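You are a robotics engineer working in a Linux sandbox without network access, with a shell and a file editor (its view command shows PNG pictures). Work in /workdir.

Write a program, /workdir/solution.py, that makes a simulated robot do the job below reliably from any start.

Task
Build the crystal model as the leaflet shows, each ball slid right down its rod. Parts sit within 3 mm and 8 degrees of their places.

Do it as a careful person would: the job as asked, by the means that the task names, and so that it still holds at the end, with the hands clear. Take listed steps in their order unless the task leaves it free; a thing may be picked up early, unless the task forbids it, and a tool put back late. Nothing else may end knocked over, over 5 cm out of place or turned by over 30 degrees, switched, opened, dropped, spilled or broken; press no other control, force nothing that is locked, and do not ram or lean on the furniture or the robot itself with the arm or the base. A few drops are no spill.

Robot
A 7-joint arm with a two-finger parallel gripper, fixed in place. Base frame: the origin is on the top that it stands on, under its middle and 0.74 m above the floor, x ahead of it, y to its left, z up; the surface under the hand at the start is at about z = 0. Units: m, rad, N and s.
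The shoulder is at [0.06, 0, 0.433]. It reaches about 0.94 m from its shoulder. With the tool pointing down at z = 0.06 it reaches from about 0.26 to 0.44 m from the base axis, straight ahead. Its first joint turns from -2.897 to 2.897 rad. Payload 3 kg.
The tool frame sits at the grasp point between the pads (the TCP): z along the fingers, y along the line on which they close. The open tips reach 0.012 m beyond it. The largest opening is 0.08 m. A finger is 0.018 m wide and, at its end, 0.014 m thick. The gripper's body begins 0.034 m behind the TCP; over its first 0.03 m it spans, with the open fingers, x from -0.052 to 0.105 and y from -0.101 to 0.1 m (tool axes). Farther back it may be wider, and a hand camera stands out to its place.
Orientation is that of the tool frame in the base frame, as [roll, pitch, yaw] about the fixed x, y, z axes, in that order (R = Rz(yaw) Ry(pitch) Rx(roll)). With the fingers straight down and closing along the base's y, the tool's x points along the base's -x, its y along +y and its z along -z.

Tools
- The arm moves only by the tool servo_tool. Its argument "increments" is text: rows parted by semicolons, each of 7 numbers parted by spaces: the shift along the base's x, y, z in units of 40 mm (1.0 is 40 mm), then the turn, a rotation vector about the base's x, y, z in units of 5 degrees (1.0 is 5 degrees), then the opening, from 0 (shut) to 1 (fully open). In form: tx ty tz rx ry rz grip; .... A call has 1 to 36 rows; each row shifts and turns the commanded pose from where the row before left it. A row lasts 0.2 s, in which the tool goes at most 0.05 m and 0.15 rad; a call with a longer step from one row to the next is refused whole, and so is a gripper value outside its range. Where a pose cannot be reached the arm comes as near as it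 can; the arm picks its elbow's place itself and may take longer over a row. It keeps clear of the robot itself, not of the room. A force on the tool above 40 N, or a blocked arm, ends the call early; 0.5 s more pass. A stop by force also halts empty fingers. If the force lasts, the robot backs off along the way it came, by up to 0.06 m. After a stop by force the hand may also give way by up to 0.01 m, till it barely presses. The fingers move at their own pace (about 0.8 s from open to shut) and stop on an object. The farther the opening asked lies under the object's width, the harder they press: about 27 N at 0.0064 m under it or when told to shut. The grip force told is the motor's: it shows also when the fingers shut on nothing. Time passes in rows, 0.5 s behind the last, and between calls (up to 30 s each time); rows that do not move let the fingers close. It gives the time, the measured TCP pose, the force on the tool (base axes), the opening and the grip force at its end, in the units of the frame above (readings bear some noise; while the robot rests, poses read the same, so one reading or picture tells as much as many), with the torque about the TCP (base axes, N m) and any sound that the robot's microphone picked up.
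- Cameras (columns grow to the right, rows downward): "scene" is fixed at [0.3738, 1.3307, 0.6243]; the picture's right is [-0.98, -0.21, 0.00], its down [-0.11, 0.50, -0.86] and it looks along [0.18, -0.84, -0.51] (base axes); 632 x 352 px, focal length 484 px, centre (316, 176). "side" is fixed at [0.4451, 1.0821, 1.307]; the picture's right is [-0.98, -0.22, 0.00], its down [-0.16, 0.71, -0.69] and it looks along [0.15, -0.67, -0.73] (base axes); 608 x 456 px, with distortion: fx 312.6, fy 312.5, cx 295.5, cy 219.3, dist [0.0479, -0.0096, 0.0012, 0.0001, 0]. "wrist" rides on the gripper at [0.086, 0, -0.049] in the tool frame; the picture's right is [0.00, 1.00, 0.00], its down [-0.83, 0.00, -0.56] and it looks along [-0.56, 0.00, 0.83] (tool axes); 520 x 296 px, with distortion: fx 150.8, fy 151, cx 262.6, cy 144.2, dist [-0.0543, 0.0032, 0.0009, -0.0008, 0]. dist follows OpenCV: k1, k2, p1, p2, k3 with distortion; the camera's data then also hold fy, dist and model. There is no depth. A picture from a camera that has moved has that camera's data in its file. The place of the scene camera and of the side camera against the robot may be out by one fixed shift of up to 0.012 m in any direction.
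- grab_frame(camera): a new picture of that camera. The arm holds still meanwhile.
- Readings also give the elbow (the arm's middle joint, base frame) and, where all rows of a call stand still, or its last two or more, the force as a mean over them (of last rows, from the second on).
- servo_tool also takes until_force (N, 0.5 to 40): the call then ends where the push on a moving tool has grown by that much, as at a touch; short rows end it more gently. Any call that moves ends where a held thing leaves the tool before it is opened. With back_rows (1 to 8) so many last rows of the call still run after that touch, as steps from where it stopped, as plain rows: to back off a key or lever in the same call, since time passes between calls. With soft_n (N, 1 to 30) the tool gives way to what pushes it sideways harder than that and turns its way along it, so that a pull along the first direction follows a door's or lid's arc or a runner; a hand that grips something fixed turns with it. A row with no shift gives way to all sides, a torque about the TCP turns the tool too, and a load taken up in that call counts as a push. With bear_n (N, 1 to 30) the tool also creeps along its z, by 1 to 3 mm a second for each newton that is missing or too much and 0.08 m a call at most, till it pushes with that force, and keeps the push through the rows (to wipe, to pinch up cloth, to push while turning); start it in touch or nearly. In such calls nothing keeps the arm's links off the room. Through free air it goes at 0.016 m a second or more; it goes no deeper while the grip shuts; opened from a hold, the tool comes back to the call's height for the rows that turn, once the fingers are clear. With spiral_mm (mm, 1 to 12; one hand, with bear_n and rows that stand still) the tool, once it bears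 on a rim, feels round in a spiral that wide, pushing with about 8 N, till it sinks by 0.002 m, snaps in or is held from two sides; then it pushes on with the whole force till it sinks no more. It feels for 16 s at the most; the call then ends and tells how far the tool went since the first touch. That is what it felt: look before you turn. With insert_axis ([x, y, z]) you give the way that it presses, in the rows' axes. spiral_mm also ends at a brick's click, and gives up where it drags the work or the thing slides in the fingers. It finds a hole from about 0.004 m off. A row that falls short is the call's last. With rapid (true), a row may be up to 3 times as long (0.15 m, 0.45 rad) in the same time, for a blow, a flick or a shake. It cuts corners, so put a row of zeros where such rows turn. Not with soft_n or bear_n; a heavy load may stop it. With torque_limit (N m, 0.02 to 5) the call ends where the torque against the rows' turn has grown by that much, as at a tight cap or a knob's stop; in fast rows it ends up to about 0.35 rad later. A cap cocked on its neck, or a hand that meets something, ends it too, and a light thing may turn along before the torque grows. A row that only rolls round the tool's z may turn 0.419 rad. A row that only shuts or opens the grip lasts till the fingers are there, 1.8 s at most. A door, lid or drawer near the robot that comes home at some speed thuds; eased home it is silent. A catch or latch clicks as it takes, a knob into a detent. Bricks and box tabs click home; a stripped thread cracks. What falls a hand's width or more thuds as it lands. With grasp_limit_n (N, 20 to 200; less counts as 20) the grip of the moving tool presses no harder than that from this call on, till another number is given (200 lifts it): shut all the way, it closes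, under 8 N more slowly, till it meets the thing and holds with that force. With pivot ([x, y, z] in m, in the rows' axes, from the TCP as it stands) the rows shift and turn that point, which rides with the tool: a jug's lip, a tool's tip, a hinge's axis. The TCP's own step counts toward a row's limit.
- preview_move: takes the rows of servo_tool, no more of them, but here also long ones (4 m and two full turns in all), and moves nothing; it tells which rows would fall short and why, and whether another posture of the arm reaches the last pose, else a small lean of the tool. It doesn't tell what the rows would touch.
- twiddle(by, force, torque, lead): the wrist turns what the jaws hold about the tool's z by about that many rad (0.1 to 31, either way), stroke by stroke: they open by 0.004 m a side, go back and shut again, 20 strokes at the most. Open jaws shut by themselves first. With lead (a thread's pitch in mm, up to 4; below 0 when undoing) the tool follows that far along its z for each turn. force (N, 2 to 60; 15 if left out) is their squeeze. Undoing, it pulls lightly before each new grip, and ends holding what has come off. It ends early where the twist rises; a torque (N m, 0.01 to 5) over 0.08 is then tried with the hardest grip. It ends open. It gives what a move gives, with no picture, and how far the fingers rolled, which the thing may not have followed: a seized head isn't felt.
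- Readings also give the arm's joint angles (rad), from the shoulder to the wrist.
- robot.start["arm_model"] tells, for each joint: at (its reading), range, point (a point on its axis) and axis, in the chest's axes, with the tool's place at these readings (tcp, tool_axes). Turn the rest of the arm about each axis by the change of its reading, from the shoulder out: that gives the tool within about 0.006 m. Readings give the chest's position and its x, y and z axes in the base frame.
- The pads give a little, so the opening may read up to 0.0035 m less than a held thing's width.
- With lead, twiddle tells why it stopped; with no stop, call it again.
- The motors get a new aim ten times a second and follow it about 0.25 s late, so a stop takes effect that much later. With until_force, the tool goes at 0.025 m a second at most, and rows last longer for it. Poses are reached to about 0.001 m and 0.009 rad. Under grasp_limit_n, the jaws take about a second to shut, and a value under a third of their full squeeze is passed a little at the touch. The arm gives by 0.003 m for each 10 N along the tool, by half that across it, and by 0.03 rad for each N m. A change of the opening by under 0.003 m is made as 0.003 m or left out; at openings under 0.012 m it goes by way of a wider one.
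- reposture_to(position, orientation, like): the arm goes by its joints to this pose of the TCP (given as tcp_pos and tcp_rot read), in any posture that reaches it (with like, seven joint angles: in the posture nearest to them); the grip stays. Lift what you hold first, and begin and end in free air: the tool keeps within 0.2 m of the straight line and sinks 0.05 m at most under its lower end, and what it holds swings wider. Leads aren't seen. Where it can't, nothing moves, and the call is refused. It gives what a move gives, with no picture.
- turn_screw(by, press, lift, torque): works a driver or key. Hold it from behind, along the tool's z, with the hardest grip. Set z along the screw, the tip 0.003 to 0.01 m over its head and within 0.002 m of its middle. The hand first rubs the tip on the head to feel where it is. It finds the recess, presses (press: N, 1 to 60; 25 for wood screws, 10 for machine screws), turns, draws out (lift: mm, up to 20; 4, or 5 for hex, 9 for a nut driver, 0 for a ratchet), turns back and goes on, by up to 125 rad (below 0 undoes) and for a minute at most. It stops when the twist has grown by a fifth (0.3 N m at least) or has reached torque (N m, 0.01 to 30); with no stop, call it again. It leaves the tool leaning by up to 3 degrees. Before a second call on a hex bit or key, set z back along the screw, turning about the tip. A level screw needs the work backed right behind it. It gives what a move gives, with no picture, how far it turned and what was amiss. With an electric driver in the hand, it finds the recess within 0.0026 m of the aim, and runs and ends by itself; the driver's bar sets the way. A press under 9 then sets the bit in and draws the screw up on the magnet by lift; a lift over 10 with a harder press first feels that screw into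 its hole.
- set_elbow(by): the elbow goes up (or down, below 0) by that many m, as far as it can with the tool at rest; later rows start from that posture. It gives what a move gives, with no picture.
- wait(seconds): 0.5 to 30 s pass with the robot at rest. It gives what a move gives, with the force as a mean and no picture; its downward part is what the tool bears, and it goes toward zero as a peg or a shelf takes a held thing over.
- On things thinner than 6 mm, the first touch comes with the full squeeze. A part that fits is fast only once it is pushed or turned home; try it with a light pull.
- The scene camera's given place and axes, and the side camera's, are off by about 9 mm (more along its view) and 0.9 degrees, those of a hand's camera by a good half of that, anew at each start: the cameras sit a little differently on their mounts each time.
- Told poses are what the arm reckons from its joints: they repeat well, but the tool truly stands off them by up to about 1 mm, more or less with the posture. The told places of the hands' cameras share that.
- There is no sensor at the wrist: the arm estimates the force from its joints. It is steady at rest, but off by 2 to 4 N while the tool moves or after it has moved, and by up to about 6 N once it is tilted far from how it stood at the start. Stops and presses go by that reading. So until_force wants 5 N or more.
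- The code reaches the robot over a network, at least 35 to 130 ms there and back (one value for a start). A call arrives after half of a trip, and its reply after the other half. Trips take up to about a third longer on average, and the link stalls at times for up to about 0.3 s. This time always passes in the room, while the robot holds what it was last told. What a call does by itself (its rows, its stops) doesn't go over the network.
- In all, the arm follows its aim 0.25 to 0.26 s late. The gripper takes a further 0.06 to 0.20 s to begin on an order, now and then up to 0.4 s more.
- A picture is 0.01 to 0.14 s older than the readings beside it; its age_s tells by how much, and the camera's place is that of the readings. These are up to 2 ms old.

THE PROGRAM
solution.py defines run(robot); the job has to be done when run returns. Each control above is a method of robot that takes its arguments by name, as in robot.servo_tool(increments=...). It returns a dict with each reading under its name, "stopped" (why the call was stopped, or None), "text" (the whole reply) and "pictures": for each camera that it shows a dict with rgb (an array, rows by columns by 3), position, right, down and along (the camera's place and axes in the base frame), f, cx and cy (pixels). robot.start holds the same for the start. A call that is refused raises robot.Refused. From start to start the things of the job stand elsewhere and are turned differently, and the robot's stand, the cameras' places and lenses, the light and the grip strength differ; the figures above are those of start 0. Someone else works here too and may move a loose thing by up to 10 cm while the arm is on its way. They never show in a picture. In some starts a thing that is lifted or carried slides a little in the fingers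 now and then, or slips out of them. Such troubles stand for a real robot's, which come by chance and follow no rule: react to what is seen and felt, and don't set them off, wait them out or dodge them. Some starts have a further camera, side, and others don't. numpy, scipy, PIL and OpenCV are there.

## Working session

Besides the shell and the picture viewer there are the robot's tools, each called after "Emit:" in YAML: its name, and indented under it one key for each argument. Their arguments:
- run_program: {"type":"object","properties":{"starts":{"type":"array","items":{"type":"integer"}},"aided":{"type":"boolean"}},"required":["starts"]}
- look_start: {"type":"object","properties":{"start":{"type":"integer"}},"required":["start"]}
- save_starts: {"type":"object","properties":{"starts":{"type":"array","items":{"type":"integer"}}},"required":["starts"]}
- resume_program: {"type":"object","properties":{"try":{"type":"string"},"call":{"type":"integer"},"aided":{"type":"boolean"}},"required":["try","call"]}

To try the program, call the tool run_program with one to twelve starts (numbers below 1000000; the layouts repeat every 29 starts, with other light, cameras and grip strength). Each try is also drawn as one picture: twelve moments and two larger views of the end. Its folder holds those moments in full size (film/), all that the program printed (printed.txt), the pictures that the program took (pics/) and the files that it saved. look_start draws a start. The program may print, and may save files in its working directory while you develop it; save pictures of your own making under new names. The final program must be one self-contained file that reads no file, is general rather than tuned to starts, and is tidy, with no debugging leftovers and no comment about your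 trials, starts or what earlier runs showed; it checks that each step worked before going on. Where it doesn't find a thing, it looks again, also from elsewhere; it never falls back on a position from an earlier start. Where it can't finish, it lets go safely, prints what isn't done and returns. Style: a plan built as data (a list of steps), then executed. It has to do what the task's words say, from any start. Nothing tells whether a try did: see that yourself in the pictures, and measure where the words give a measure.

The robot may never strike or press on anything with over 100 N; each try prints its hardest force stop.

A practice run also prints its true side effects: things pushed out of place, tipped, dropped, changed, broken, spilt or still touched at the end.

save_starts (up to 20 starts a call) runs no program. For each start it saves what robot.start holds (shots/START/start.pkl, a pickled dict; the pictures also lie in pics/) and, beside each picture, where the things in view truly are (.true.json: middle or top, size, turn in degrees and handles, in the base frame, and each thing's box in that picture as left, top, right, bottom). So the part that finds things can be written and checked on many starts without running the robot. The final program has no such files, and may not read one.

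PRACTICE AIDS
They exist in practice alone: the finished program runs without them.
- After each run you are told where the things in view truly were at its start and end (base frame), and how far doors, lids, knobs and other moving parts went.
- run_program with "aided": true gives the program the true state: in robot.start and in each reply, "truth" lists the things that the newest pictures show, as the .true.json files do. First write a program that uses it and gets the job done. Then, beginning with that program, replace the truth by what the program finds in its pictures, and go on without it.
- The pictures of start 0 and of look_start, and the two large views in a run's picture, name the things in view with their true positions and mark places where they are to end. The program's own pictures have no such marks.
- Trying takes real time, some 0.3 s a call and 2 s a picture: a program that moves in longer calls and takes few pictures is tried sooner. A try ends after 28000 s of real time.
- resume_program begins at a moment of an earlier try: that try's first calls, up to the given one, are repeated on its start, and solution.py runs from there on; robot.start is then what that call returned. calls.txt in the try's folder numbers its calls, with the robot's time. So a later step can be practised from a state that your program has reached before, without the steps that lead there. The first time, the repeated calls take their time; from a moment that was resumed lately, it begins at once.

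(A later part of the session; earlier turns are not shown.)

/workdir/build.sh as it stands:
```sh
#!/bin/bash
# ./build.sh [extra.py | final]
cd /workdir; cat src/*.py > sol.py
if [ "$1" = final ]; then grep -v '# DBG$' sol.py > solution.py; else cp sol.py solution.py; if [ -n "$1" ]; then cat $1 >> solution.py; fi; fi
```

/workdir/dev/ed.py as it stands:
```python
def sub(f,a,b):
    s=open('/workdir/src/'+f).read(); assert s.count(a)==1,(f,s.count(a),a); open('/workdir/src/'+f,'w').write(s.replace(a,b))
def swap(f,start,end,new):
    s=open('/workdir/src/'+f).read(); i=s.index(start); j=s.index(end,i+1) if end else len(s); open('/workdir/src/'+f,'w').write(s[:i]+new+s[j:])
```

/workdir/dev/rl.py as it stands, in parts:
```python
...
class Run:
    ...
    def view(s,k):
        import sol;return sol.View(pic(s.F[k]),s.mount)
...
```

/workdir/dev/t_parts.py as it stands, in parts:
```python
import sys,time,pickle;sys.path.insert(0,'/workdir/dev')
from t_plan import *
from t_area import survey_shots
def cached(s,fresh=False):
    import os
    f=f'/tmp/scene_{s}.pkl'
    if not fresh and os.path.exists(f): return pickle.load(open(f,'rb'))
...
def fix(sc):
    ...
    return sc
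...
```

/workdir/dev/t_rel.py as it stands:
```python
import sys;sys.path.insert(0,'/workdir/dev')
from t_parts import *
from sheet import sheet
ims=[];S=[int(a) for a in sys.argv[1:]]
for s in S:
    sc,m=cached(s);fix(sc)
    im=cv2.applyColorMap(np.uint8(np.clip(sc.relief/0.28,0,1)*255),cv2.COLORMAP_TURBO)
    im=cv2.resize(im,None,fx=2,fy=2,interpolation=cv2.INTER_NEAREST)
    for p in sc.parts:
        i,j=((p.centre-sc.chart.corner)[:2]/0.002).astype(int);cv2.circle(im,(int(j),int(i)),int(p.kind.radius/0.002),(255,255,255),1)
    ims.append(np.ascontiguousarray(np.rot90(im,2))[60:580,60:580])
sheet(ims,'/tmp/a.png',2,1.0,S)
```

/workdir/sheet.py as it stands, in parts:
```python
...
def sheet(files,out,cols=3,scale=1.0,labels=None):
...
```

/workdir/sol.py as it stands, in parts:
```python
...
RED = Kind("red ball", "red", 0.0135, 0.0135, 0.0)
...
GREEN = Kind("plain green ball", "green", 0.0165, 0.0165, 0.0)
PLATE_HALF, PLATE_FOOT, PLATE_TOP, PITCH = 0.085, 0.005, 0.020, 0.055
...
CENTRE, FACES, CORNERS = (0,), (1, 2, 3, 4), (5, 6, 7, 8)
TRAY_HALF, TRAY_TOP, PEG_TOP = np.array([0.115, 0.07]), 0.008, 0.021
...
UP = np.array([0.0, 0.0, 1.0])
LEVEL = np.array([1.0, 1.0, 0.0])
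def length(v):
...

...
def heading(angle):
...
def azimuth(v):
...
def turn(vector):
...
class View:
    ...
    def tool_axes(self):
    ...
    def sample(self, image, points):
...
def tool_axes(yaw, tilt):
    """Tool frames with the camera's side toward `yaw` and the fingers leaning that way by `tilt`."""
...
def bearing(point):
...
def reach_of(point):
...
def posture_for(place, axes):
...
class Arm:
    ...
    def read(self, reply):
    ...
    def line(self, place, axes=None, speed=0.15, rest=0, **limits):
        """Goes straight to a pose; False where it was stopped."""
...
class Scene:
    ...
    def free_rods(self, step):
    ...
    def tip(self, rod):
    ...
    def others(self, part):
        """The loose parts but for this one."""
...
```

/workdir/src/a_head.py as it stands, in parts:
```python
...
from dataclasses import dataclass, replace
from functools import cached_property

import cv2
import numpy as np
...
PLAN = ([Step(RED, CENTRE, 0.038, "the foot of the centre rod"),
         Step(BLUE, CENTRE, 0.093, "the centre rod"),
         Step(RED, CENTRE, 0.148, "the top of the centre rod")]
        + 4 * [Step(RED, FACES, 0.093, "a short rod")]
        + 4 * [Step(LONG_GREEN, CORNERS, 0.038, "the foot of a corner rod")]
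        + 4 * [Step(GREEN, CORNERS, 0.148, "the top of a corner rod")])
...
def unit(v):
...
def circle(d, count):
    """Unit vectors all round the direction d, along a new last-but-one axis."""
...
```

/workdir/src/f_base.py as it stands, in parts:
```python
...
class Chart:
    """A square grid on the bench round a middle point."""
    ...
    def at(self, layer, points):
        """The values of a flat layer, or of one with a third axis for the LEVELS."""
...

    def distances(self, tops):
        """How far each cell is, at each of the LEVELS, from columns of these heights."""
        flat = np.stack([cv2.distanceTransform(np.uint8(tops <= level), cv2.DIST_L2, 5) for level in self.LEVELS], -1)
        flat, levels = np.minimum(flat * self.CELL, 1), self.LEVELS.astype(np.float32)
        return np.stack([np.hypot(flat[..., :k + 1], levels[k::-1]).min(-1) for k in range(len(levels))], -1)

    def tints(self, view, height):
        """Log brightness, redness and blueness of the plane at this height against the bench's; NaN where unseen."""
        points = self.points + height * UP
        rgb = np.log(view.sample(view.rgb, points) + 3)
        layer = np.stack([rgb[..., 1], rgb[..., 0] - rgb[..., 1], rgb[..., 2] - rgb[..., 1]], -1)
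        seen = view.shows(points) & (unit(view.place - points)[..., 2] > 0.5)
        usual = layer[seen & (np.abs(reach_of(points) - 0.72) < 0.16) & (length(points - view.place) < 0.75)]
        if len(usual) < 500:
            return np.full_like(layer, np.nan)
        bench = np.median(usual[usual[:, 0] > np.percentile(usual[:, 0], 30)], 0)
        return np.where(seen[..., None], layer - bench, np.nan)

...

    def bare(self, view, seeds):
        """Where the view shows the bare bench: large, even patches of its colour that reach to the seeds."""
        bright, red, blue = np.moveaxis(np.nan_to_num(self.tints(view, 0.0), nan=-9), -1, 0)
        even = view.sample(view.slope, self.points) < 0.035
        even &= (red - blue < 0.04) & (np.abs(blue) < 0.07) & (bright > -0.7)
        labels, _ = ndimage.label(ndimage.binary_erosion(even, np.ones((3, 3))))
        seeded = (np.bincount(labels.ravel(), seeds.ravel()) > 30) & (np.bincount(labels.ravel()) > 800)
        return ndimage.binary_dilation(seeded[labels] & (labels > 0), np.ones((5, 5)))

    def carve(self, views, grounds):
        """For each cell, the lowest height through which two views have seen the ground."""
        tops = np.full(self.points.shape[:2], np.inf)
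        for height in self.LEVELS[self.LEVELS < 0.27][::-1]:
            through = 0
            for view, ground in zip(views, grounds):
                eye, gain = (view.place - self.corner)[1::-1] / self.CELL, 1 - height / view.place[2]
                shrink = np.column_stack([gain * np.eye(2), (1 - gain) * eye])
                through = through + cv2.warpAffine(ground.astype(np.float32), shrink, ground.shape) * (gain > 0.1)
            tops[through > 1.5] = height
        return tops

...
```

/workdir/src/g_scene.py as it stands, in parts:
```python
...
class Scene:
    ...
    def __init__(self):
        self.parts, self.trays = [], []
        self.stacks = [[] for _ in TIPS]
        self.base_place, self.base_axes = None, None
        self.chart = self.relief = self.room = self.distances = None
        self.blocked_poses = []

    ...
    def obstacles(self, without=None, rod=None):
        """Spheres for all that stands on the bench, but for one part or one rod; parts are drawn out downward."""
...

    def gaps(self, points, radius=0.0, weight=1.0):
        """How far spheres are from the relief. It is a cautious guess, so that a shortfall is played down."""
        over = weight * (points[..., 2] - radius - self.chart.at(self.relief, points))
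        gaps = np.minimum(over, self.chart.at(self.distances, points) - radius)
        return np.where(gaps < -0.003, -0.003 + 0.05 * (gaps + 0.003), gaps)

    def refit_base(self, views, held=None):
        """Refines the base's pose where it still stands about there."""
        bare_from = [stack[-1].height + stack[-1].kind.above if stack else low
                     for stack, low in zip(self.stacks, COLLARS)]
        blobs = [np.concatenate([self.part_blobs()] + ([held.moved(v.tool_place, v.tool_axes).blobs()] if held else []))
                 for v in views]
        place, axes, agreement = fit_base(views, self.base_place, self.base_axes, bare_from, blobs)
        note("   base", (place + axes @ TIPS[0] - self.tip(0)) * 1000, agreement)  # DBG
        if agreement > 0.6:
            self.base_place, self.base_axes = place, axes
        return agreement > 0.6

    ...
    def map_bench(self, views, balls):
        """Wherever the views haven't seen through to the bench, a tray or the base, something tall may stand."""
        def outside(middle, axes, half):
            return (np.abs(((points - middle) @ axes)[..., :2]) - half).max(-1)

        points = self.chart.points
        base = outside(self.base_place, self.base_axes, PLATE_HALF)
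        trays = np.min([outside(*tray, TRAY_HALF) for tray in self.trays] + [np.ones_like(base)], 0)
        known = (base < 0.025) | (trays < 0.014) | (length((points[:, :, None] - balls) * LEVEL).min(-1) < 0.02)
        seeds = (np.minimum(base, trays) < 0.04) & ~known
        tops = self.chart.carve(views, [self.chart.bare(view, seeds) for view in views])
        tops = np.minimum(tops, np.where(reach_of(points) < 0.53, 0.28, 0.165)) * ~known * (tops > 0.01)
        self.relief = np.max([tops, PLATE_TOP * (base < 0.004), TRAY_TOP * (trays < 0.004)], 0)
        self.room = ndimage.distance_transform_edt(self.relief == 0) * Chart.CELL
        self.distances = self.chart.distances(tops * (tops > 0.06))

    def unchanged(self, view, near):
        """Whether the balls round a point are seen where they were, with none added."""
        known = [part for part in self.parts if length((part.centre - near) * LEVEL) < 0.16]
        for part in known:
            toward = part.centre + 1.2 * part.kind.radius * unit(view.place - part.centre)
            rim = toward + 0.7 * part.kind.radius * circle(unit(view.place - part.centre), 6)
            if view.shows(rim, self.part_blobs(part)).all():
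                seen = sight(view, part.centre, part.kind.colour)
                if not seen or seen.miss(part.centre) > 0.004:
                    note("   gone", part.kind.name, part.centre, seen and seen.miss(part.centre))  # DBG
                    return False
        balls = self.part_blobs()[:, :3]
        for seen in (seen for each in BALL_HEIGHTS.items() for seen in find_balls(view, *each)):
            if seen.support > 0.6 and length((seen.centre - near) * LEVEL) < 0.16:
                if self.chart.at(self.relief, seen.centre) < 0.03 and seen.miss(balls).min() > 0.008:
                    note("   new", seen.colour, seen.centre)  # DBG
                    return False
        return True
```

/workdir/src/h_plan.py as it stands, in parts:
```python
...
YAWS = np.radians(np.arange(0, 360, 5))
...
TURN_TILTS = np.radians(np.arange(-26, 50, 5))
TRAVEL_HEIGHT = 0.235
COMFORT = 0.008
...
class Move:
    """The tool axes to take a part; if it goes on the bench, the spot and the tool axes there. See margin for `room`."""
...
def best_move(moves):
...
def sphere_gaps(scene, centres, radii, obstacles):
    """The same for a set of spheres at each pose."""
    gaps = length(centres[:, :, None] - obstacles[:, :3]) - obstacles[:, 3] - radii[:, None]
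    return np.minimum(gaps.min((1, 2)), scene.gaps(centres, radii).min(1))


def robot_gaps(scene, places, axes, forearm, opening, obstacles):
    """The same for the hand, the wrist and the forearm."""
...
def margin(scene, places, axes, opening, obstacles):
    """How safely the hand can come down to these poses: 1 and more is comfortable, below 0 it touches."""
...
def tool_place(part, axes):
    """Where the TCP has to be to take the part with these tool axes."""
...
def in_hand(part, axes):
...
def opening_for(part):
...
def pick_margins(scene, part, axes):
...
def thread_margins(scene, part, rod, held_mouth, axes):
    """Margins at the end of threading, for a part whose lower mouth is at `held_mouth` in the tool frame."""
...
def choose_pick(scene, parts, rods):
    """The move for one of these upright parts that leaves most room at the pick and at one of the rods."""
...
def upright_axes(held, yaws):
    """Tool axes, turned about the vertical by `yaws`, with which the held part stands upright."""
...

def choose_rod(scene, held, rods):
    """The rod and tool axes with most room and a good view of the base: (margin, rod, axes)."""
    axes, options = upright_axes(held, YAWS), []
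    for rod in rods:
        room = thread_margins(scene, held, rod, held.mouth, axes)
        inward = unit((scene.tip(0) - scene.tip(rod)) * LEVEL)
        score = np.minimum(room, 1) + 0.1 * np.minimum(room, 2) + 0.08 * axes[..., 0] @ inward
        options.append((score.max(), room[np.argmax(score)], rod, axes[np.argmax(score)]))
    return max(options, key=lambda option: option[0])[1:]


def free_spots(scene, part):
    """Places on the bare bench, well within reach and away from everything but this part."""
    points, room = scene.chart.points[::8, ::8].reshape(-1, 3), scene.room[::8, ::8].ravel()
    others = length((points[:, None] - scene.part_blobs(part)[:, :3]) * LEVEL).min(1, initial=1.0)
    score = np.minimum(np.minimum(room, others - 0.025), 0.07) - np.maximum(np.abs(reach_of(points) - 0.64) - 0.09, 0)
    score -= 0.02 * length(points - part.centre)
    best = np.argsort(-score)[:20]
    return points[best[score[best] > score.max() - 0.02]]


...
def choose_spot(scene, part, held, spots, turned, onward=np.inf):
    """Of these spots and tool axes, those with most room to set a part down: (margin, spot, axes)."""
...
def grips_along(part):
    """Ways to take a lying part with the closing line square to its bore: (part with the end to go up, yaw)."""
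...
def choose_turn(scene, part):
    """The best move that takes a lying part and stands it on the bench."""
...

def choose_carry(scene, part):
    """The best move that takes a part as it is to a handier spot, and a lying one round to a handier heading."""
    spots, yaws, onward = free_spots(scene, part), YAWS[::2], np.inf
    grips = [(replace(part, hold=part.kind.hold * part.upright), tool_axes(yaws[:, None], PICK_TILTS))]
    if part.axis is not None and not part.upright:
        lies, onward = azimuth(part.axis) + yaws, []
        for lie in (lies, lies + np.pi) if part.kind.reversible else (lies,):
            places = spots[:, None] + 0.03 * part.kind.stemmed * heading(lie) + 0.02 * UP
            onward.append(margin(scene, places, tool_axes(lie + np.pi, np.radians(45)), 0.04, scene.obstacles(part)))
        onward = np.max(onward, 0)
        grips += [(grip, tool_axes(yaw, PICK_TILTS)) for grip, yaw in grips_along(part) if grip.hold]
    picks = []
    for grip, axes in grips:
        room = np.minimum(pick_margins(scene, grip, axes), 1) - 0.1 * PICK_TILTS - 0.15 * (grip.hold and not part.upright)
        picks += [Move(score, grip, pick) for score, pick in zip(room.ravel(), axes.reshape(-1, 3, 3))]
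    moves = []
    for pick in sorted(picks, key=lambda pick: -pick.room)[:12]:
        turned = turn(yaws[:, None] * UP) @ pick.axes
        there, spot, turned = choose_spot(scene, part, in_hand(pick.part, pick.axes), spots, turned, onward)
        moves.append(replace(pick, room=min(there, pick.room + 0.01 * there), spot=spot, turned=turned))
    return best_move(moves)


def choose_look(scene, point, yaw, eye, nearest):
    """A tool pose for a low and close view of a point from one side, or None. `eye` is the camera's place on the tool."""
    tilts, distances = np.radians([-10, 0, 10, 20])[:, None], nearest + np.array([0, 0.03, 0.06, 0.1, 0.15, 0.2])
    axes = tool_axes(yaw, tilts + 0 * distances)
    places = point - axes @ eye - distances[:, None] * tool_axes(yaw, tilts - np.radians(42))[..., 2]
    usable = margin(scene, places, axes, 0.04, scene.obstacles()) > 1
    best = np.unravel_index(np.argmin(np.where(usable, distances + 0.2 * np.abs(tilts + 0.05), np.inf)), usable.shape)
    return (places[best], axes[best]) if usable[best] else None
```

View /tmp/a.png

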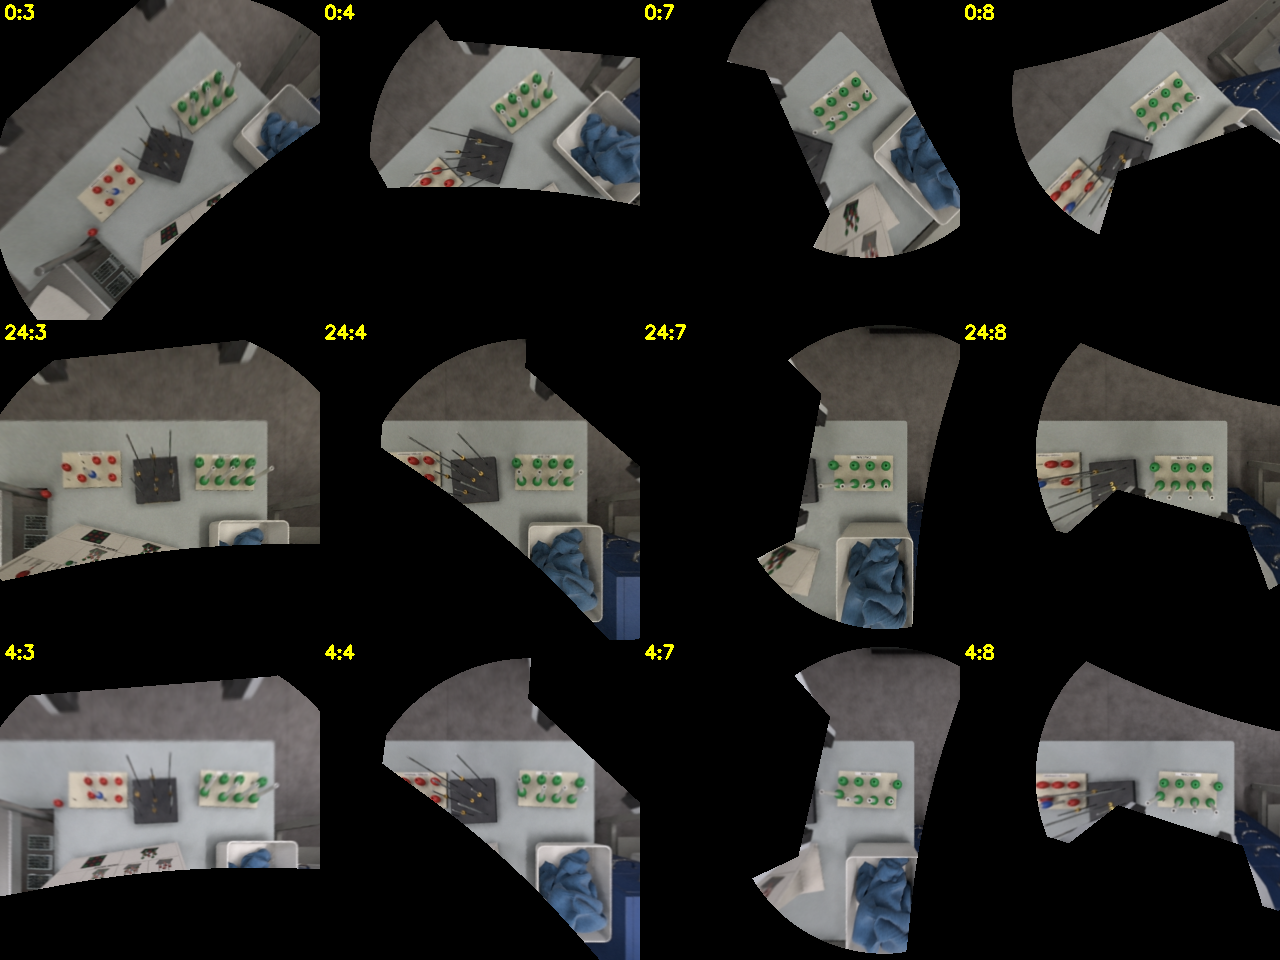

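```bash
cd /workdir && python - <<'EOF'
import sys;sys.path.insert(0,'dev')
from ed import *
swap('f_base.py','    def distances(self, tops):','    def tints(', '''    def distances(self, tops):
        """How far each cell is, at each of the LEVELS, from columns of these heights; below zero within them."""
        def within(mask):
            return np.minimum(cv2.distanceTransform(np.uint8(mask), cv2.DIST_L2, 5) * self.CELL, 1)

        levels = self.LEVELS.astype(np.float32)
        beside = np.stack([within(tops <= level) for level in levels], -1)
        return np.stack([np.hypot(beside[..., :k + 1], levels[k::-1]).min(-1)
                         - np.clip(tops - level, 0, within(tops > level)) for k, level in enumerate(levels)], -1)

''')
swap('f_base.py','    def bare(self, view, seeds):','    def carve(', '''    def grounds(self, views, seeds):
        """For each view, where it shows the bare bench that reaches to the seeds, and where the floor beyond."""
        def patches(mask, sources):
            labels, _ = ndimage.label(ndimage.binary_erosion(mask, np.ones((3, 3))))
            seeded = (np.bincount(labels.ravel(), sources.ravel()) > 30) & (np.bincount(labels.ravel()) > 800)
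            return ndimage.binary_dilation(seeded[labels] & (labels > 0), np.ones((5, 5)))

        tints, reach = np.array([self.tints(view, 0.0) for view in views]), reach_of(self.points)
        bright, red, blue = np.moveaxis(tints, -1, 0)
        even = np.array([view.sample(view.slope, self.points) < 0.035 for view in views])
        bench = even & (red - blue < 0.04) & (np.abs(blue) < 0.07) & (bright > -0.7)
        floor = even & (np.abs(tints - np.nanmedian(tints[:, reach > 1.05], (0, 1))) < [0.35, 0.035, 0.035]).all(-1)
        return (np.array([patches(mask, seeds) for mask in bench]),
                np.array([patches(mask, reach > 0.9) for mask in floor]))

''')
swap('g_scene.py','        tops = self.chart.carve(','    def unchanged(', '''        bench, floor = self.chart.grounds(views, seeds)
        tops = self.chart.carve(views, bench | floor)
        tops = np.minimum(tops, np.where(reach_of(points) < 0.53, 0.28, 0.165)) * ~known * (tops > 0.01)
        self.relief = np.max([tops, PLATE_TOP * (base < 0.004), TRAY_TOP * (trays < 0.004)], 0)
        self.steps = np.where(self.relief > 0.06, 0, self.relief)
        self.distances = self.chart.distances(self.relief - self.steps)
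        self.room = ndimage.distance_transform_edt((self.relief == 0) & (known | bench.any(0))) * Chart.CELL

''')
swap('g_scene.py','    def gaps(self','    def refit_base(', '''    def gaps(self, points, radius=0.0, weight=1.0):
        """How far spheres are from the relief. It is a cautious guess, so that a shortfall is played down."""
        over = weight * (points[..., 2] - radius - self.chart.at(self.steps, points))
        gaps = np.minimum(over, self.chart.at(self.distances, points) - radius)
        return np.maximum(gaps, 0.15 * gaps)

''')
sub('g_scene.py','self.chart = self.relief = self.room = self.distances = None','self.chart = self.relief = self.steps = self.distances = self.room = None')
EOF
./build.sh; (python dev/t_parts.py f 0 4 13 14 > /tmp/o1 2>&1 &  python dev/t_parts.py f 17 24 11 20 > /tmp/o2 2>&1; wait); cat /tmp/o1 /tmp/o2; python dev/t_rel.py 0 13 4 24
```

```text
0 l0.70:3.9/3.9 l0.76:2.9/2.9 l0.71:3.4/3.4 l0.73:3.4/3.4 p0.76:0.1/0.1 p0.78:-0.2/-0.2 p0.82:-0.9/-0.9 p0.80:-1.0/-1.0 r0.75:1.3/1.3 r0.77:0.8/0.8 r0.74:1.6/1.6 r0.68:1.3/1.3 r0.70:1.4/1.4 r0.73:-0.4/-0.2 t0.69:4.2/4.2
4 l0.69:4.1/4.1 l0.72:4.0/4.0 l0.70:3.4/3.4 l0.68:3.6/3.6 p0.75:-0.1/-0.1 p0.78:0.3/0.3 p0.76:-0.0/-0.0 p0.74:0.3/0.3 r0.69:0.6/0.6 r0.77:1.0/1.0 r0.75:1.5/1.5 r0.78:0.1/0.3 r0.74:0.6/0.6 r0.79:0.9/0.9 t0.71:4.0/4.0
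13 l0.68:3.9/3.9 l0.71:3.2/3.2 l0.69:3.3/3.3 l0.73:3.6/3.6 p0.74:0.3/0.3 p0.76:0.1/0.1 p0.77:-0.1/-0.1 p?0.81:-0.7/-0.7 r0.78:-0.1/-0.1 r0.68:0.7/0.7 r0.82:0.6/0.6 r0.81:0.9/0.9 r0.77:-0.7/-0.2 r0.76:1.1/1.1 t0.73:3.7/3.7
14 l0.72:4.0/4.0 l0.68:3.4/3.4 l0.68:3.5/3.5 l0.70:3.4/3.4 p0.74:-0.0/-0.0 p0.75:0.0/0.0 p0.78:0.0/0.0 p0.76:0.0/0.0 r0.76:1.3/1.3 r0.78:0.4/0.4 r0.68:1.0/1.0 r?0.74:-0.5/1.4 r?0.80:-0.8/-0.2 r0.74:1.5/1.5 t0.72:3.9/3.9
17 l0.68:3.5/3.5 l0.72:4.0/4.0 l0.70:3.4/3.4 l0.69:3.4/3.4 p0.74:0.5/0.5 p0.75:0.0/0.0 p0.78:0.0/0.0 p0.76:0.0/0.0 r0.78:1.0/1.0 r0.76:1.3/1.3 r0.70:1.6/1.6 r0.80:0.8/0.8 r0.74:1.7/1.7 r?0.77:0.7/0.8
24 l0.65:3.5/3.5 l0.67:3.4/3.4 l0.69:4.0/4.0 l0.66:3.2/3.2 p0.71:0.4/0.4 p0.72:0.2/0.2 p0.74:-0.0/-0.0 p0.75:0.7/0.7 r0.79:0.6/0.6 r0.70:1.6/1.6 r0.77:1.2/1.2 r0.82:-0.2/0.7 r0.75:1.4/1.4 r?0.79:-0.4/1.3 t0.73:3.8/3.8
11 l0.72:3.8/3.8 l0.65:3.4/3.4 l0.69:3.3/3.3 l0.67:3.3/3.3 p0.71:0.3/0.3 p0.78:0.0/0.0 p0.73:0.1/0.1 p0.75:0.1/0.1 r0.75:1.5/1.5 r?0.75:0.7/0.7 r0.67:1.5/1.5 r0.77:1.0/1.0 r0.71:1.5/1.5 r0.73:-0.2/1.6 t0.69:4.2/4.2
20 l0.65:3.5/3.5 l0.67:3.3/3.3 l0.73:3.4/3.4 l0.70:3.3/3.3 p0.71:0.4/0.4 p0.73:0.0/0.0 p0.79:0.1/0.1 p0.76:0.0/0.0 r0.67:1.6/1.6 r0.77:1.0/1.0 r0.75:1.5/1.5 r0.78:0.6/1.1 r?0.71:-0.1/-0.1 r0.71:1.5/1.5 t0.69:4.2/4.2
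```

View /tmp/a.png

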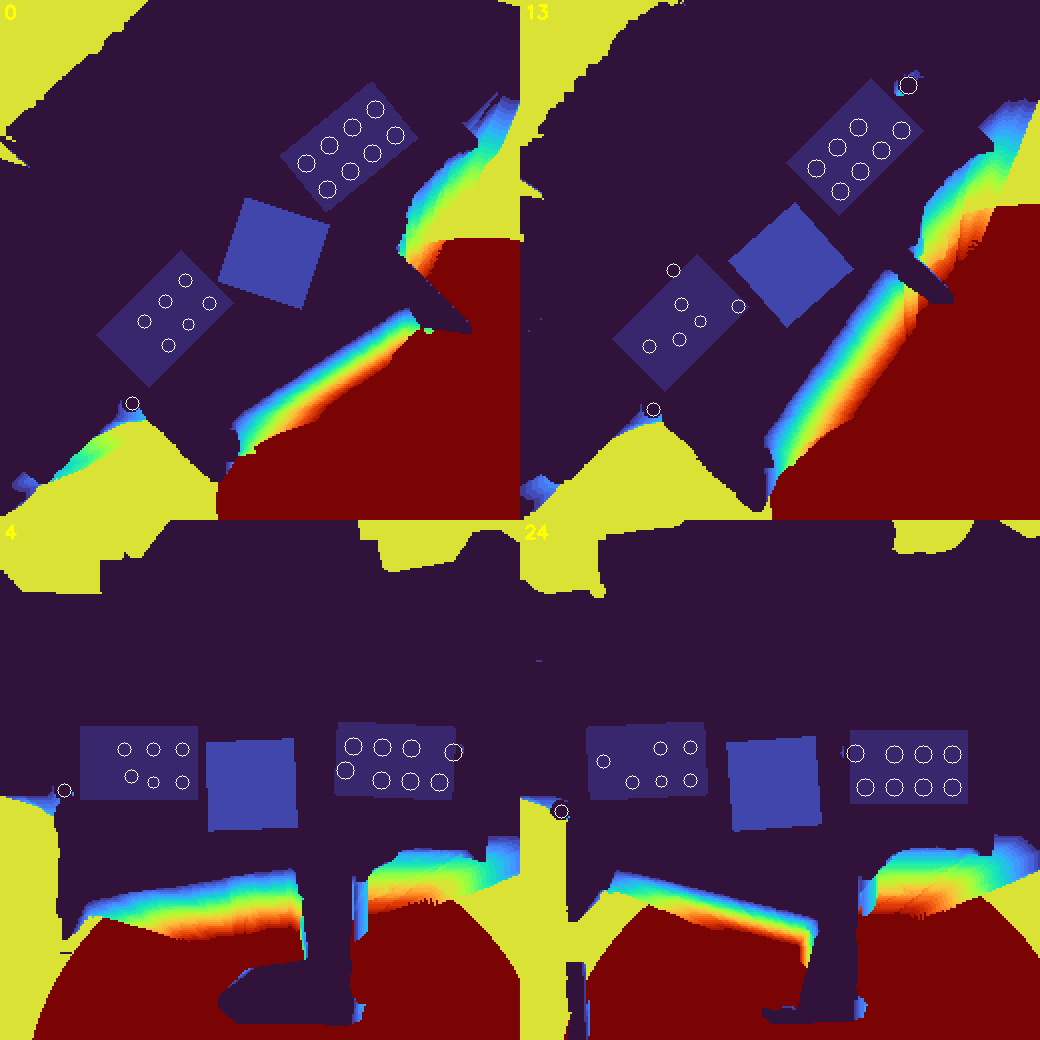

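```bash
cd /workdir && python - <<'EOF'
import sys;sys.path.insert(0,'dev')
from ed import *
swap('g_scene.py','        known = (base < 0.025)','        self.relief = np.max(', '''        ball = length((points[:, :, None] - balls) * LEVEL).min(-1)
        known = (base < 0.025) | (trays < 0.014) | (ball < 0.02)
        bench, floor = self.chart.grounds(views, (np.minimum(base, trays) < 0.04) & ~known)
        tops = np.minimum(self.chart.carve(views, bench | floor), np.where(reach_of(points) < 0.53, 0.28, 0.165))
        tops *= ~known & (tops > np.where(ball < 0.04, 0.13, 0.01))
''')
swap('h_plan.py','def choose_carry(','def choose_look(','''def choose_carry(scene, part):
    """The best move that takes a part as it is to a handier spot, and a lying one round to a handier heading."""
    spots, yaws, onward = free_spots(scene, part), YAWS[::2], np.inf
    grips = [(replace(part, hold=part.kind.hold * part.upright), tool_axes(YAWS[:, None], TURN_TILTS))]
    if part.axis is not None and not part.upright:
        lies, onward = azimuth(part.axis) + yaws, []
        for lie in (lies, lies + np.pi) if part.kind.reversible else (lies,):
            places = spots[:, None] + 0.03 * part.kind.stemmed * heading(lie) + 0.02 * UP
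            onward.append(margin(scene, places, tool_axes(lie + np.pi, np.radians(45)), 0.04, scene.obstacles(part)))
        onward = np.max(onward, 0)
        grips += [(grip, tool_axes(yaw, TURN_TILTS)) for grip, yaw in grips_along(part) if grip.hold]
    picks = []
    for grip, axes in grips:
        room = np.minimum(pick_margins(scene, grip, axes), 1) - 0.05 * np.abs(TURN_TILTS)
        room -= 0.15 * (grip.hold and not part.upright)
        picks += [Move(score, grip, pick) for score, pick in zip(room.ravel(), axes.reshape(-1, 3, 3))]
    moves = []
    for pick in sorted(picks, key=lambda pick: -pick.room)[:12]:
        turned = turn(yaws[:, None] * UP) @ pick.axes
        there, spot, turned = choose_spot(scene, part, in_hand(pick.part, pick.axes), spots, turned, onward)
        moves.append(replace(pick, room=min(there, pick.room + 0.01 * there), spot=spot, turned=turned))
    return best_move(moves)


''')
EOF
./build.sh
cat > dev/t_cart.py <<'EOF'
import sys;sys.path.insert(0,'/workdir/dev')
from t_parts import *
def cart(sc):
    # notch corner: the innermost corner of the 0.165 region on the red side
    m=(sc.relief>0.01)&(reach_of(sc.chart.points)>0.6)&(bearing(sc.chart.points)>bearing(sc.base_place)+0.25)&(reach_of(sc.chart.points)<0.9)
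    P=sc.chart.points[m];best=None
    for a in np.radians([0,45]):
        L=P@turn(a*UP);c=np.array([np.percentile(L[:,0],99.5),np.percentile(L[:,1],0.5),0])
        k=(length(L-c)<0.06).sum()
        if best is None or k>best[0]: best=(k,a,c)
    _,a,c=best;R=turn(a*UP)
    pts=[[c[0]-0.031,c[1]+0.033,z,0.0125] for z in np.arange(0,0.146,0.005)]
    pts+=[[c[0]-0.028-x,c[1]+0.027+y,z,0.004] for x in np.arange(0,0.2,0.01) for y in np.arange(0,0.15,0.01) for z in (0.08,0.11)]
    pts=np.array(pts);pts[:,:3]=pts[:,:3]@R.T;return pts
def real_gap(sc,part,axes):
    d=sc.distances;sc.distances=d*0+1
    g=margin(sc,tool_place(part,axes)[None],axes[None],opening_for(part),cart(sc))[0];sc.distances=d;return g
if __name__=='__main__':
  for s in [int(a) for a in sys.argv[2:]]:
    sc,m=cached(s,sys.argv[1]=='f');fix(sc);post=cart(sc)[0,:3]
    for p in sc.parts:
        if p.kind is RED and length((p.centre-post)*LEVEL)<0.13 or (p.kind is GREEN and not p.upright):
            def show(n,m):
                return '%s %.2f yaw %d tilt %d real %.1f'%(n,m.room,np.degrees((azimuth(m.axes[:,0])-bearing(p.centre)+np.pi)%(2*np.pi)-np.pi),np.degrees(np.arcsin(m.axes[2,0])),real_gap(sc,m.part,m.axes)) if m.part else n+' none'
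            t=time.time()
            print(s,p.kind.name[0],'r %.2f post %.3f'%(reach_of(p.centre),length((p.centre-post)*LEVEL)),'|',show('pick',choose_pick(sc,[p],FACES)) if p.upright else show('turn',choose_turn(sc,p)) if p.axis is not None else '','|',show('carry',choose_carry(sc,p)),round(time.time()-t,1))
EOF
(python dev/t_cart.py f 0 4 13 14 > /tmp/o1 2>&1 &  python dev/t_cart.py f 17 24 11 20 > /tmp/o2 2>&1; wait); cat /tmp/o1 /tmp/o2
```

```text
0 r r 0.73 post 0.044 | pick 0.32 yaw 60 tilt 39 real -0.5 | carry 0.72 yaw -89 tilt -21 real 0.1 2.5
4 r r 0.78 post 0.065 | pick 0.19 yaw 59 tilt 20 real 0.9 | carry 0.78 yaw 54 tilt 24 real 0.8 2.9
13 r r 0.77 post 0.046 | pick -0.16 yaw 49 tilt 35 real -0.4 | carry 0.14 yaw -105 tilt -26 real 0.3 3.0
13 p r 0.81 post 0.867 | turn none | carry 0.34 yaw 171 tilt -16 real 0.5 2.5
14 r r 0.74 post 0.046 |  | carry -0.13 yaw -96 tilt -26 real 0.2 1.7
14 r r 0.80 post 0.057 |  | carry -0.05 yaw 60 tilt 39 real 0.3 1.6
17 r r 0.77 post 0.084 |  | carry 0.96 yaw -123 tilt -11 real 0.9 1.4
24 r r 0.79 post 0.089 |  | carry -0.26 yaw -111 tilt -26 real -0.4 1.5
11 r r 0.73 post 0.049 | pick -0.18 yaw 40 tilt 39 real -0.4 | carry -0.06 yaw -94 tilt -26 real 0.3 2.0
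20 r r 0.78 post 0.083 | pick 0.53 yaw 63 tilt 39 real 0.6 | carry 0.81 yaw 63 tilt 24 real 0.8 3.0
```

```bash
cd /workdir && python - <<'EOF'
s=open('dev/t_cart.py').read()
i=s.index('    m=(sc.relief');j=s.index('    pts=[[')
s=s[:i]+'''    P=sc.chart.points[sc.room>0];best=None
    for a in np.radians([0,45]):
        L=P@turn(a*UP);c=np.array([np.percentile(L[:,0],99.7),np.percentile(L[L[:,0]>np.percentile(L[:,0],80),1],0.3),0])
        k=(L[:,0]>c[0]-0.01).sum()
        if best is None or k>best[0]: best=(k,a,c)
    _,a,c=best;R=turn(a*UP);c=c+OFF
'''+s[j:]
s=s.replace('def cart(sc):','OFF=np.zeros(3)\ndef cart(sc):')
open('dev/t_cart.py','w').write(s)
EOF
python - <<'EOF'
import sys;sys.path.insert(0,'/workdir/dev')
import t_cart
from t_cart import *
sc,m=cached(24);fix(sc);off=np.array([0.650,0.563,0])-cart(sc)[0,:3];print(off)
s=open('/workdir/dev/t_cart.py').read().replace('OFF=np.zeros(3)','OFF=np.array(%s)'%off.round(4).tolist());open('/workdir/dev/t_cart.py','w').write(s)
t_cart.OFF[:]=off
for s in (0,4,13,14,17,24,11,20):
    sc,m=cached(s);fix(sc);C=cart(sc);post=C[0,:3]
    for p in sc.parts:
        if p.kind is RED and length((p.centre-post)*LEVEL)<0.1:
            out=[]
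            for leans in ([0],[-20,-10,0,10,20],[-35,-25,25,35]):
                A=np.concatenate([(tool_axes(YAWS[:,None],TURN_TILTS)@turn(np.radians([l,0,0]))).reshape(-1,3,3) for l in leans])
                mine=pick_margins(sc,p,A);k=np.argmax(mine)
                d=sc.distances;sc.distances=d*0+1
                real=margin(sc,tool_place(p,A),A,opening_for(p),np.vstack([C,sc.obstacles(p)]));sc.distances=d
                out.append('mine %.2f real %.2f best %.2f (%d,%d)'%(mine[k],real[k],real.max(),np.degrees((azimuth(A[k,:,0])-bearing(p.centre)+np.pi)%(2*np.pi)-np.pi),np.degrees(np.arcsin(A[k,2,0]))))
            print(s,'%.3f'%length((p.centre-post)*LEVEL),' | '.join(out))
EOF
```

```text
[-0.266  0.877  0.   ]
0 0.055 mine 0.73 real 0.92 best 0.92 (-89,-21) | mine 0.73 real 0.92 best 0.92 (-89,-21) | mine -0.35 real -0.35 best -0.35 (115,49)
4 0.077 mine 0.79 real 0.79 best 1.04 (54,24) | mine 0.79 real 0.79 best 1.04 (54,24) | mine -0.40 real -0.40 best -0.40 (69,44)
13 0.055 mine 0.15 real 0.28 best 0.88 (-105,-26) | mine 0.15 real 0.28 best 0.88 (-105,-26) | mine -0.36 real -0.36 best -0.36 (84,49)
14 0.064 mine -0.12 real -0.11 best 1.15 (-96,-26) | mine -0.12 real -0.11 best 1.15 (-96,-26) | mine -0.37 real -0.37 best -0.37 (83,49)
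14 0.065 mine -0.03 real 0.31 best 0.63 (60,39) | mine -0.03 real 0.31 best 0.63 (60,39) | mine -0.41 real -0.41 best -0.41 (95,44)
17 0.090 mine 0.95 real 0.95 best 0.95 (-123,-11) | mine 0.95 real 0.95 best 0.95 (-123,-11) | mine -0.41 real -0.41 best -0.41 (71,44)
24 0.045 mine -0.25 real 0.28 best 0.87 (-111,-26) | mine -0.25 real 0.28 best 0.87 (-111,-26) | mine -0.41 real -2.36 best -0.33 (-56,-6)
11 0.049 mine -0.04 real 0.30 best 0.85 (-94,-26) | mine -0.04 real 0.30 best 0.85 (-94,-26) | mine -0.34 real -0.34 best -0.34 (85,49)
20 0.090 mine 0.82 real 0.82 best 0.86 (63,24) | mine 0.82 real 0.82 best 0.86 (63,24) | mine -0.37 real -0.37 best -0.37 (38,49)
```

```bash
cd /workdir && python - <<'EOF'
import sys;sys.path.insert(0,'dev')
from ed import *
swap('g_scene.py','    def gaps(self','    def refit_base(', '''    def gaps(self, points, radius=0.0, weight=1.0):
        """How far spheres are from the relief. Its tall parts are a cautious guess, so a shortfall counts less."""
        over = weight * (points[..., 2] - radius - self.chart.at(self.steps, points))
        beside = self.chart.at(self.distances, points) - radius
        return np.minimum(over, np.maximum(beside, 0.15 * beside))

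''')
s=open('src/h_plan.py').read()
i=s.index('def choose_carry');j=s.index('def choose_look')
s=s[:i]+s[i:j].replace('TURN_TILTS','CARRY_TILTS')+s[j:]
s=s.replace('TRAVEL_HEIGHT = 0.235','CARRY_TILTS = TURN_TILTS[1:]\nTRAVEL_HEIGHT = 0.235')
open('src/h_plan.py','w').write(s)
EOF
./build.sh; (python dev/t_cart.py c 0 4 13 14 > /tmp/o1 2>&1 &  python dev/t_cart.py c 17 24 11 20 > /tmp/o2 2>&1; wait); cat /tmp/o1 /tmp/o2
```

```text
0 r r 0.73 post 0.055 | pick 0.32 yaw 60 tilt 39 real -0.1 | carry 0.72 yaw -89 tilt -21 real 0.9 2.4
4 r r 0.78 post 0.077 | pick 0.19 yaw 59 tilt 20 real 0.9 | carry 0.78 yaw 54 tilt 24 real 0.8 2.5
13 r r 0.77 post 0.055 | pick -0.16 yaw 49 tilt 35 real -0.7 | carry -0.12 yaw -120 tilt -21 real 0.9 2.5
13 p r 0.81 post 0.878 | turn none | carry 0.34 yaw 171 tilt -16 real 0.5 2.4
14 r r 0.74 post 0.064 |  | carry -0.23 yaw -101 tilt -21 real 0.8 1.6
14 r r 0.80 post 0.065 |  | carry -0.05 yaw 60 tilt 39 real 0.3 1.6
17 r r 0.77 post 0.090 |  | carry 0.96 yaw -123 tilt -11 real 0.9 1.4
24 r r 0.79 post 0.045 |  | carry -0.34 yaw -126 tilt -21 real 0.2 1.4
11 r r 0.73 post 0.049 | pick -0.18 yaw 40 tilt 39 real -0.6 | carry -0.16 yaw -94 tilt -21 real 0.4 1.8
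20 r r 0.78 post 0.090 | pick 0.53 yaw 63 tilt 39 real 0.6 | carry 0.81 yaw 63 tilt 24 real 0.8 2.6
```

```bash
cd /workdir && python - <<'EOF'
import sys;sys.path.insert(0,'dev')
from ed import *
open('src/h_route.py','w').write('''

# ---------------------------------------------------------------- carrying

CARRY_SPEED, TURN_SPEED = 0.1, 0.5


def durations(places, axes, speed):
    """The time from each of these poses to the next."""
    turns = Rotation.from_matrix(axes[1:] @ axes[:-1].transpose(0, 2, 1)).magnitude()
    return np.maximum(length(np.diff(places, axis=0)) / speed, turns / TURN_SPEED)


def tracks(start, goal, vias):
    """Ways between two poses as seen from above, straight or by a further point: (places, tool axes) close together."""
    spin = (azimuth(goal[1][:, 0]) - azimuth(start[1][:, 0])) % (2 * np.pi)
    nod = Rotation.from_matrix(turn(-spin * UP) @ goal[1] @ start[1].T).as_rotvec()
    for yaw, via, share in product((spin, spin - 2 * np.pi), [(start[0] + goal[0]) / 2, *vias], (0, 0.5, 1)):
        corners = np.array([[*start[0], 0], [*via, share], [*goal[0], 1]])
        legs = np.diff(corners, axis=0)
        counts = np.maximum(length(legs[:, :2]) / 0.02, legs[:, 3] * np.hypot(yaw, length(nod)) / 0.16).astype(int) + 1
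        points = np.vstack([np.linspace(*corners[:2], counts[0] + 1), np.linspace(*corners[1:], counts[1] + 1)[1:]])
        yield points[:, :3] * LEVEL, turn(points[:, 3:] * yaw * UP) @ turn(points[:, 3:] * nod) @ start[1]


def carry_gaps(scene, held, places, axes, obstacles):
    """The room round the robot and the part in its hand, which may also sag or slide."""
    blobs = held.blobs()[::2]
    hanging = np.linspace(0, length(held.centre) + held.kind.below - held.kind.radius, 4)[1:, None] * UP
    centres = places[:, None] + blobs[:, :3] @ axes.transpose(0, 2, 1)
    radii = np.r_[blobs[:, 3], np.full(len(hanging), held.kind.radius)] + 0.012 * held.kind.stemmed
    return np.minimum(sphere_gaps(scene, np.concatenate([centres, places[:, None] - hanging], 1), radii, obstacles),
                      robot_gaps(scene, places, axes, posture_for(places, axes).forearm, held.width, obstacles))


def lowest_heights(scene, held, places, axes, wanted):
    """The lowest heights at which these poses have the wanted room; infinite where there is none."""
    obstacles, heights = scene.obstacles() + [0, 0, 0, 0.005], np.full(len(places), 0.35)
    for step in 0.16 / 2 ** np.arange(6):
        heights -= step * (carry_gaps(scene, held, places + (heights - step)[:, None] * UP, axes, obstacles) > wanted)
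    return np.where(heights < 0.35, heights, np.inf)


def plan_route(scene, held, start, goal):
    """Poses that take the held part to the goal, low over the near bench where it would fall softly; or None."""
    vias = scene.base_place + 0.145 * heading(bearing(scene.base_place) + np.radians([115, 145, 180, 215, 245]))
    vias = [via for via in vias if length((via - start[0]) * LEVEL) + length((via - goal[0]) * LEVEL)
            < length((goal[0] - start[0]) * LEVEL) + 0.2]
    ends = [robot_gaps(scene, place[None], axes[None], posture_for(place, axes).forearm[None], held.width,
                       np.zeros((0, 4)))[0] for place, axes in (start, goal)]
    routes = []
    for places, axes in tracks(start, goal, vias):
        if posture_for(places + 0.12 * UP, axes).ease[1:-1].min() < 0:
            continue
        # Beside a tall thing at either end, it is enough not to come any nearer to it.
        wanted = np.min([np.where(length(places - place * LEVEL) < 0.05, min(gap - 0.0005, COMFORT), COMFORT)
                         for (place, _), gap in zip((start, goal), ends)], 0)
        heights = ndimage.maximum_filter1d(lowest_heights(scene, held, places, axes, wanted), 3)
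        heights = np.r_[start[0][2], heights, goal[0][2]]
        heights = np.minimum(np.maximum.accumulate(heights), np.maximum.accumulate(heights[::-1])[::-1])
        if np.isfinite(heights).all():
            padded = np.r_[0, np.arange(len(places)), -1]
            places, axes = places[padded] + heights[:, None] * UP, axes[padded]
            if posture_for(places, axes).ease[1:-1].min() > 0:
                middles = (places[1:] + places[:-1]) / 2
                harm = (middles[:, 2] - length(held.centre)) * (1 + 10 * np.maximum(reach_of(middles) - 0.6, 0))
                routes.append((harm @ durations(places, axes, CARRY_SPEED), places, axes))
    return min(routes, key=lambda route: route[0])[1:] if routes else None
''')
sub('a_head.py','from functools import cached_property\n','from functools import cached_property\nfrom itertools import product\n')
sub('h_plan.py','return np.minimum(gaps.min((1, 2)), scene','return np.minimum(gaps.min((1, 2), initial=1.0), scene')
swap('h_plan.py','def choose_rod(','def free_spots(','''def choose_rod(scene, held, rods, pose):
    """The rod and tool axes with most room, a good view of the base and little turning: (margin, rod, axes)."""
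    axes, options = upright_axes(held, YAWS), []
    for rod in rods:
        room = thread_margins(scene, held, rod, held.mouth, axes)
        inward = unit((scene.tip(0) - scene.tip(rod)) * LEVEL)
        roll = posture_for(scene.tip(rod) - axes @ held.mouth, axes).joints[:, 6] - posture_for(*pose).joints[6]
        score = np.minimum(room, 1) + 0.1 * np.minimum(room, 2) + 0.08 * axes[..., 0] @ inward - 0.04 * np.abs(roll)
        options.append((score.max(), room[np.argmax(score)], rod, axes[np.argmax(score)]))
    return max(options, key=lambda option: option[0])[1:]


''')
EOF
./build.sh
cat > dev/t_route.py <<'EOF'
import sys;sys.path.insert(0,'/workdir/dev')
from t_parts import *
from sheet import sheet
ims=[];S=[int(a) for a in sys.argv[1:]]
for s in S:
    sc,m=cached(s);fix(sc)
    im=cv2.applyColorMap(np.uint8(np.clip(sc.relief/0.28,0,1)*255),cv2.COLORMAP_BONE);im=cv2.resize(im,None,fx=3,fy=3,interpolation=0)
    px=lambda p:tuple(((p-sc.chart.corner)[1::-1]/0.004*3).astype(int).tolist())
    for p in sc.parts: cv2.circle(im,px(p.centre),int(p.kind.radius/0.004*3),(255,255,255),1)
    out=[]
    for step in PLAN:
        up=[p for p in sc.parts if p.kind is step.kind and p.upright];rods=sc.free_rods(step)
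        if not up: sc.stacks[rods[0]].append(step);continue
        t0=time.time();mv=choose_pick(sc,up,rods);t1=time.time()
        held=in_hand(mv.part,mv.axes);start=(tool_place(mv.part,mv.axes)+0.024*UP,mv.axes);sc.parts=sc.others(mv.part)
        room,rod,axes=choose_rod(sc,held,rods,start);t2=time.time()
        R=plan_route(sc,held,start,(sc.tip(rod)-axes@held.mouth+0.035*UP,axes));t3=time.time()
        if R:
            d=durations(*R,0.1);low=d[(R[0][1:,2]-length(held.centre))<0.09].sum()
            for a,b in zip(R[0][:-1],R[0][1:]):
                c=cv2.applyColorMap(np.uint8([[np.clip((b[2]-length(held.centre))/0.24,0,1)*255]]),cv2.COLORMAP_TURBO)[0,0].tolist();cv2.line(im,px(a),px(b),c,2)
        out.append('%s%d %.1f/%.1f %s c%.1f+%.1f'%(step.kind.name[0],rod,mv.room,room,'T%.1f(%.1f)'%(d.sum(),low) if R else 'NONE',t2-t1,t3-t2))
        sc.stacks[rod].append(step)
    print(s,' | '.join(out))
    ims.append(np.ascontiguousarray(np.rot90(im,2))[180:760,170:790])
sheet(ims,'/tmp/r%d.png'%S[0],2,1.0,S)
EOF
(python dev/t_route.py 0 13 > /tmp/o1 2>&1 &  python dev/t_route.py 24 4 > /tmp/o2 2>&1; wait); cat /tmp/o1 /tmp/o2; python -c "
from sheet import sheet;sheet(['/tmp/r0.png','/tmp/r24.png'],'/tmp/a.png',1,0.9)"
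```

```text
0 r0 1.1/3.2 T4.1(0.4) c0.0+0.4 | t0 3.1/3.3 T3.5(0.0) c0.0+0.5 | r0 1.1/2.7 T4.5(1.4) c0.0+0.4 | r3 0.9/0.9 T4.3(0.0) c0.1+0.6 | r2 0.9/0.9 T2.9(0.1) c0.0+0.3 | r1 0.9/0.9 T6.2(1.6) c0.0+0.4 | r4 0.3/0.5 T6.1(2.1) c0.0+1.1 | l5 3.1/3.4 T4.8(1.9) c0.1+0.9 | l8 3.2/2.2 T3.3(1.3) c0.0+0.2 | l6 3.0/2.5 T4.3(2.2) c0.0+0.7 | l7 3.1/3.5 T6.8(4.1) c0.0+0.5 | p7 1.4/2.6 T3.6(0.0) c0.1+0.3 | p6 1.1/2.0 T4.6(1.4) c0.1+0.7 | p8 1.1/2.1 T4.8(1.0) c0.0+0.2 | p5 1.1/2.8 T5.7(1.4) c0.0+0.6
13 r0 0.9/2.2 T5.2(0.6) c0.0+0.3 | t0 3.2/3.2 T4.3(0.0) c0.0+0.3 | r0 1.1/2.1 T3.4(0.4) c0.0+0.3 | r3 0.9/0.9 T4.4(1.9) c0.1+0.4 | r1 0.8/0.9 T3.7(0.0) c0.0+0.2 | r2 0.4/0.6 T5.1(3.1) c0.0+0.2 | r4 -0.2/0.1 T5.7(1.8) c0.0+0.9 | l5 3.4/3.6 T4.0(1.2) c0.1+0.3 | l6 3.2/3.2 T4.9(2.3) c0.0+0.8 | l8 3.2/3.5 T4.2(2.2) c0.0+0.4 | l7 3.3/3.1 T4.6(2.6) c0.0+0.5 | p6 1.5/2.2 T5.0(1.5) c0.1+0.8 | p7 1.5/2.4 T3.9(1.9) c0.1+0.4 | p8 1.3/3.5 T2.8(0.6) c0.0+0.2
24 r0 1.2/3.2 T4.3(0.5) c0.0+0.3 | t0 3.3/3.3 T4.2(0.0) c0.0+0.3 | r0 1.0/2.0 T4.5(1.0) c0.0+0.3 | r3 0.8/0.8 T4.0(0.0) c0.1+0.4 | r2 0.8/0.8 T5.3(2.0) c0.0+0.4 | r4 0.2/0.7 T10.9(2.6) c0.0+0.5 | l5 3.3/3.4 T4.0(0.8) c0.1+0.5 | l7 3.2/3.2 T4.4(0.0) c0.0+0.5 | l8 3.1/3.6 T4.3(0.0) c0.0+0.4 | l6 3.0/3.3 T10.1(8.2) c0.0+1.3 | p7 1.6/2.0 T4.0(2.0) c0.1+0.5 | p8 1.5/3.5 T4.1(0.9) c0.1+0.2 | p5 1.5/2.0 T6.2(1.9) c0.0+0.7 | p6 1.5/2.7 T4.3(0.4) c0.0+0.7
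4 r0 1.0/3.4 T3.2(0.4) c0.0+0.3 | t0 3.2/3.3 T3.7(0.0) c0.0+0.3 | r0 1.0/2.1 T3.7(1.0) c0.0+0.3 | r4 0.8/0.8 T4.0(0.4) c0.1+0.7 | r1 0.8/0.8 T2.8(0.0) c0.0+0.2 | r3 0.9/0.8 T3.5(0.7) c0.0+0.4 | r2 0.3/1.1 T7.2(2.1) c0.0+0.2 | l5 3.7/2.5 T4.2(1.1) c0.1+0.3 | l7 3.1/3.2 T4.6(0.0) c0.0+0.5 | l8 3.2/3.6 T4.6(0.0) c0.0+0.4 | l6 3.1/3.2 T8.6(5.1) c0.0+1.2 | p7 1.6/2.3 T4.2(2.2) c0.1+0.5 | p8 1.5/3.5 T4.3(1.2) c0.1+0.2 | p5 1.5/2.1 T5.3(0.9) c0.0+0.4 | p6 1.5/2.1 T6.0(2.5) c0.0+1.0
```

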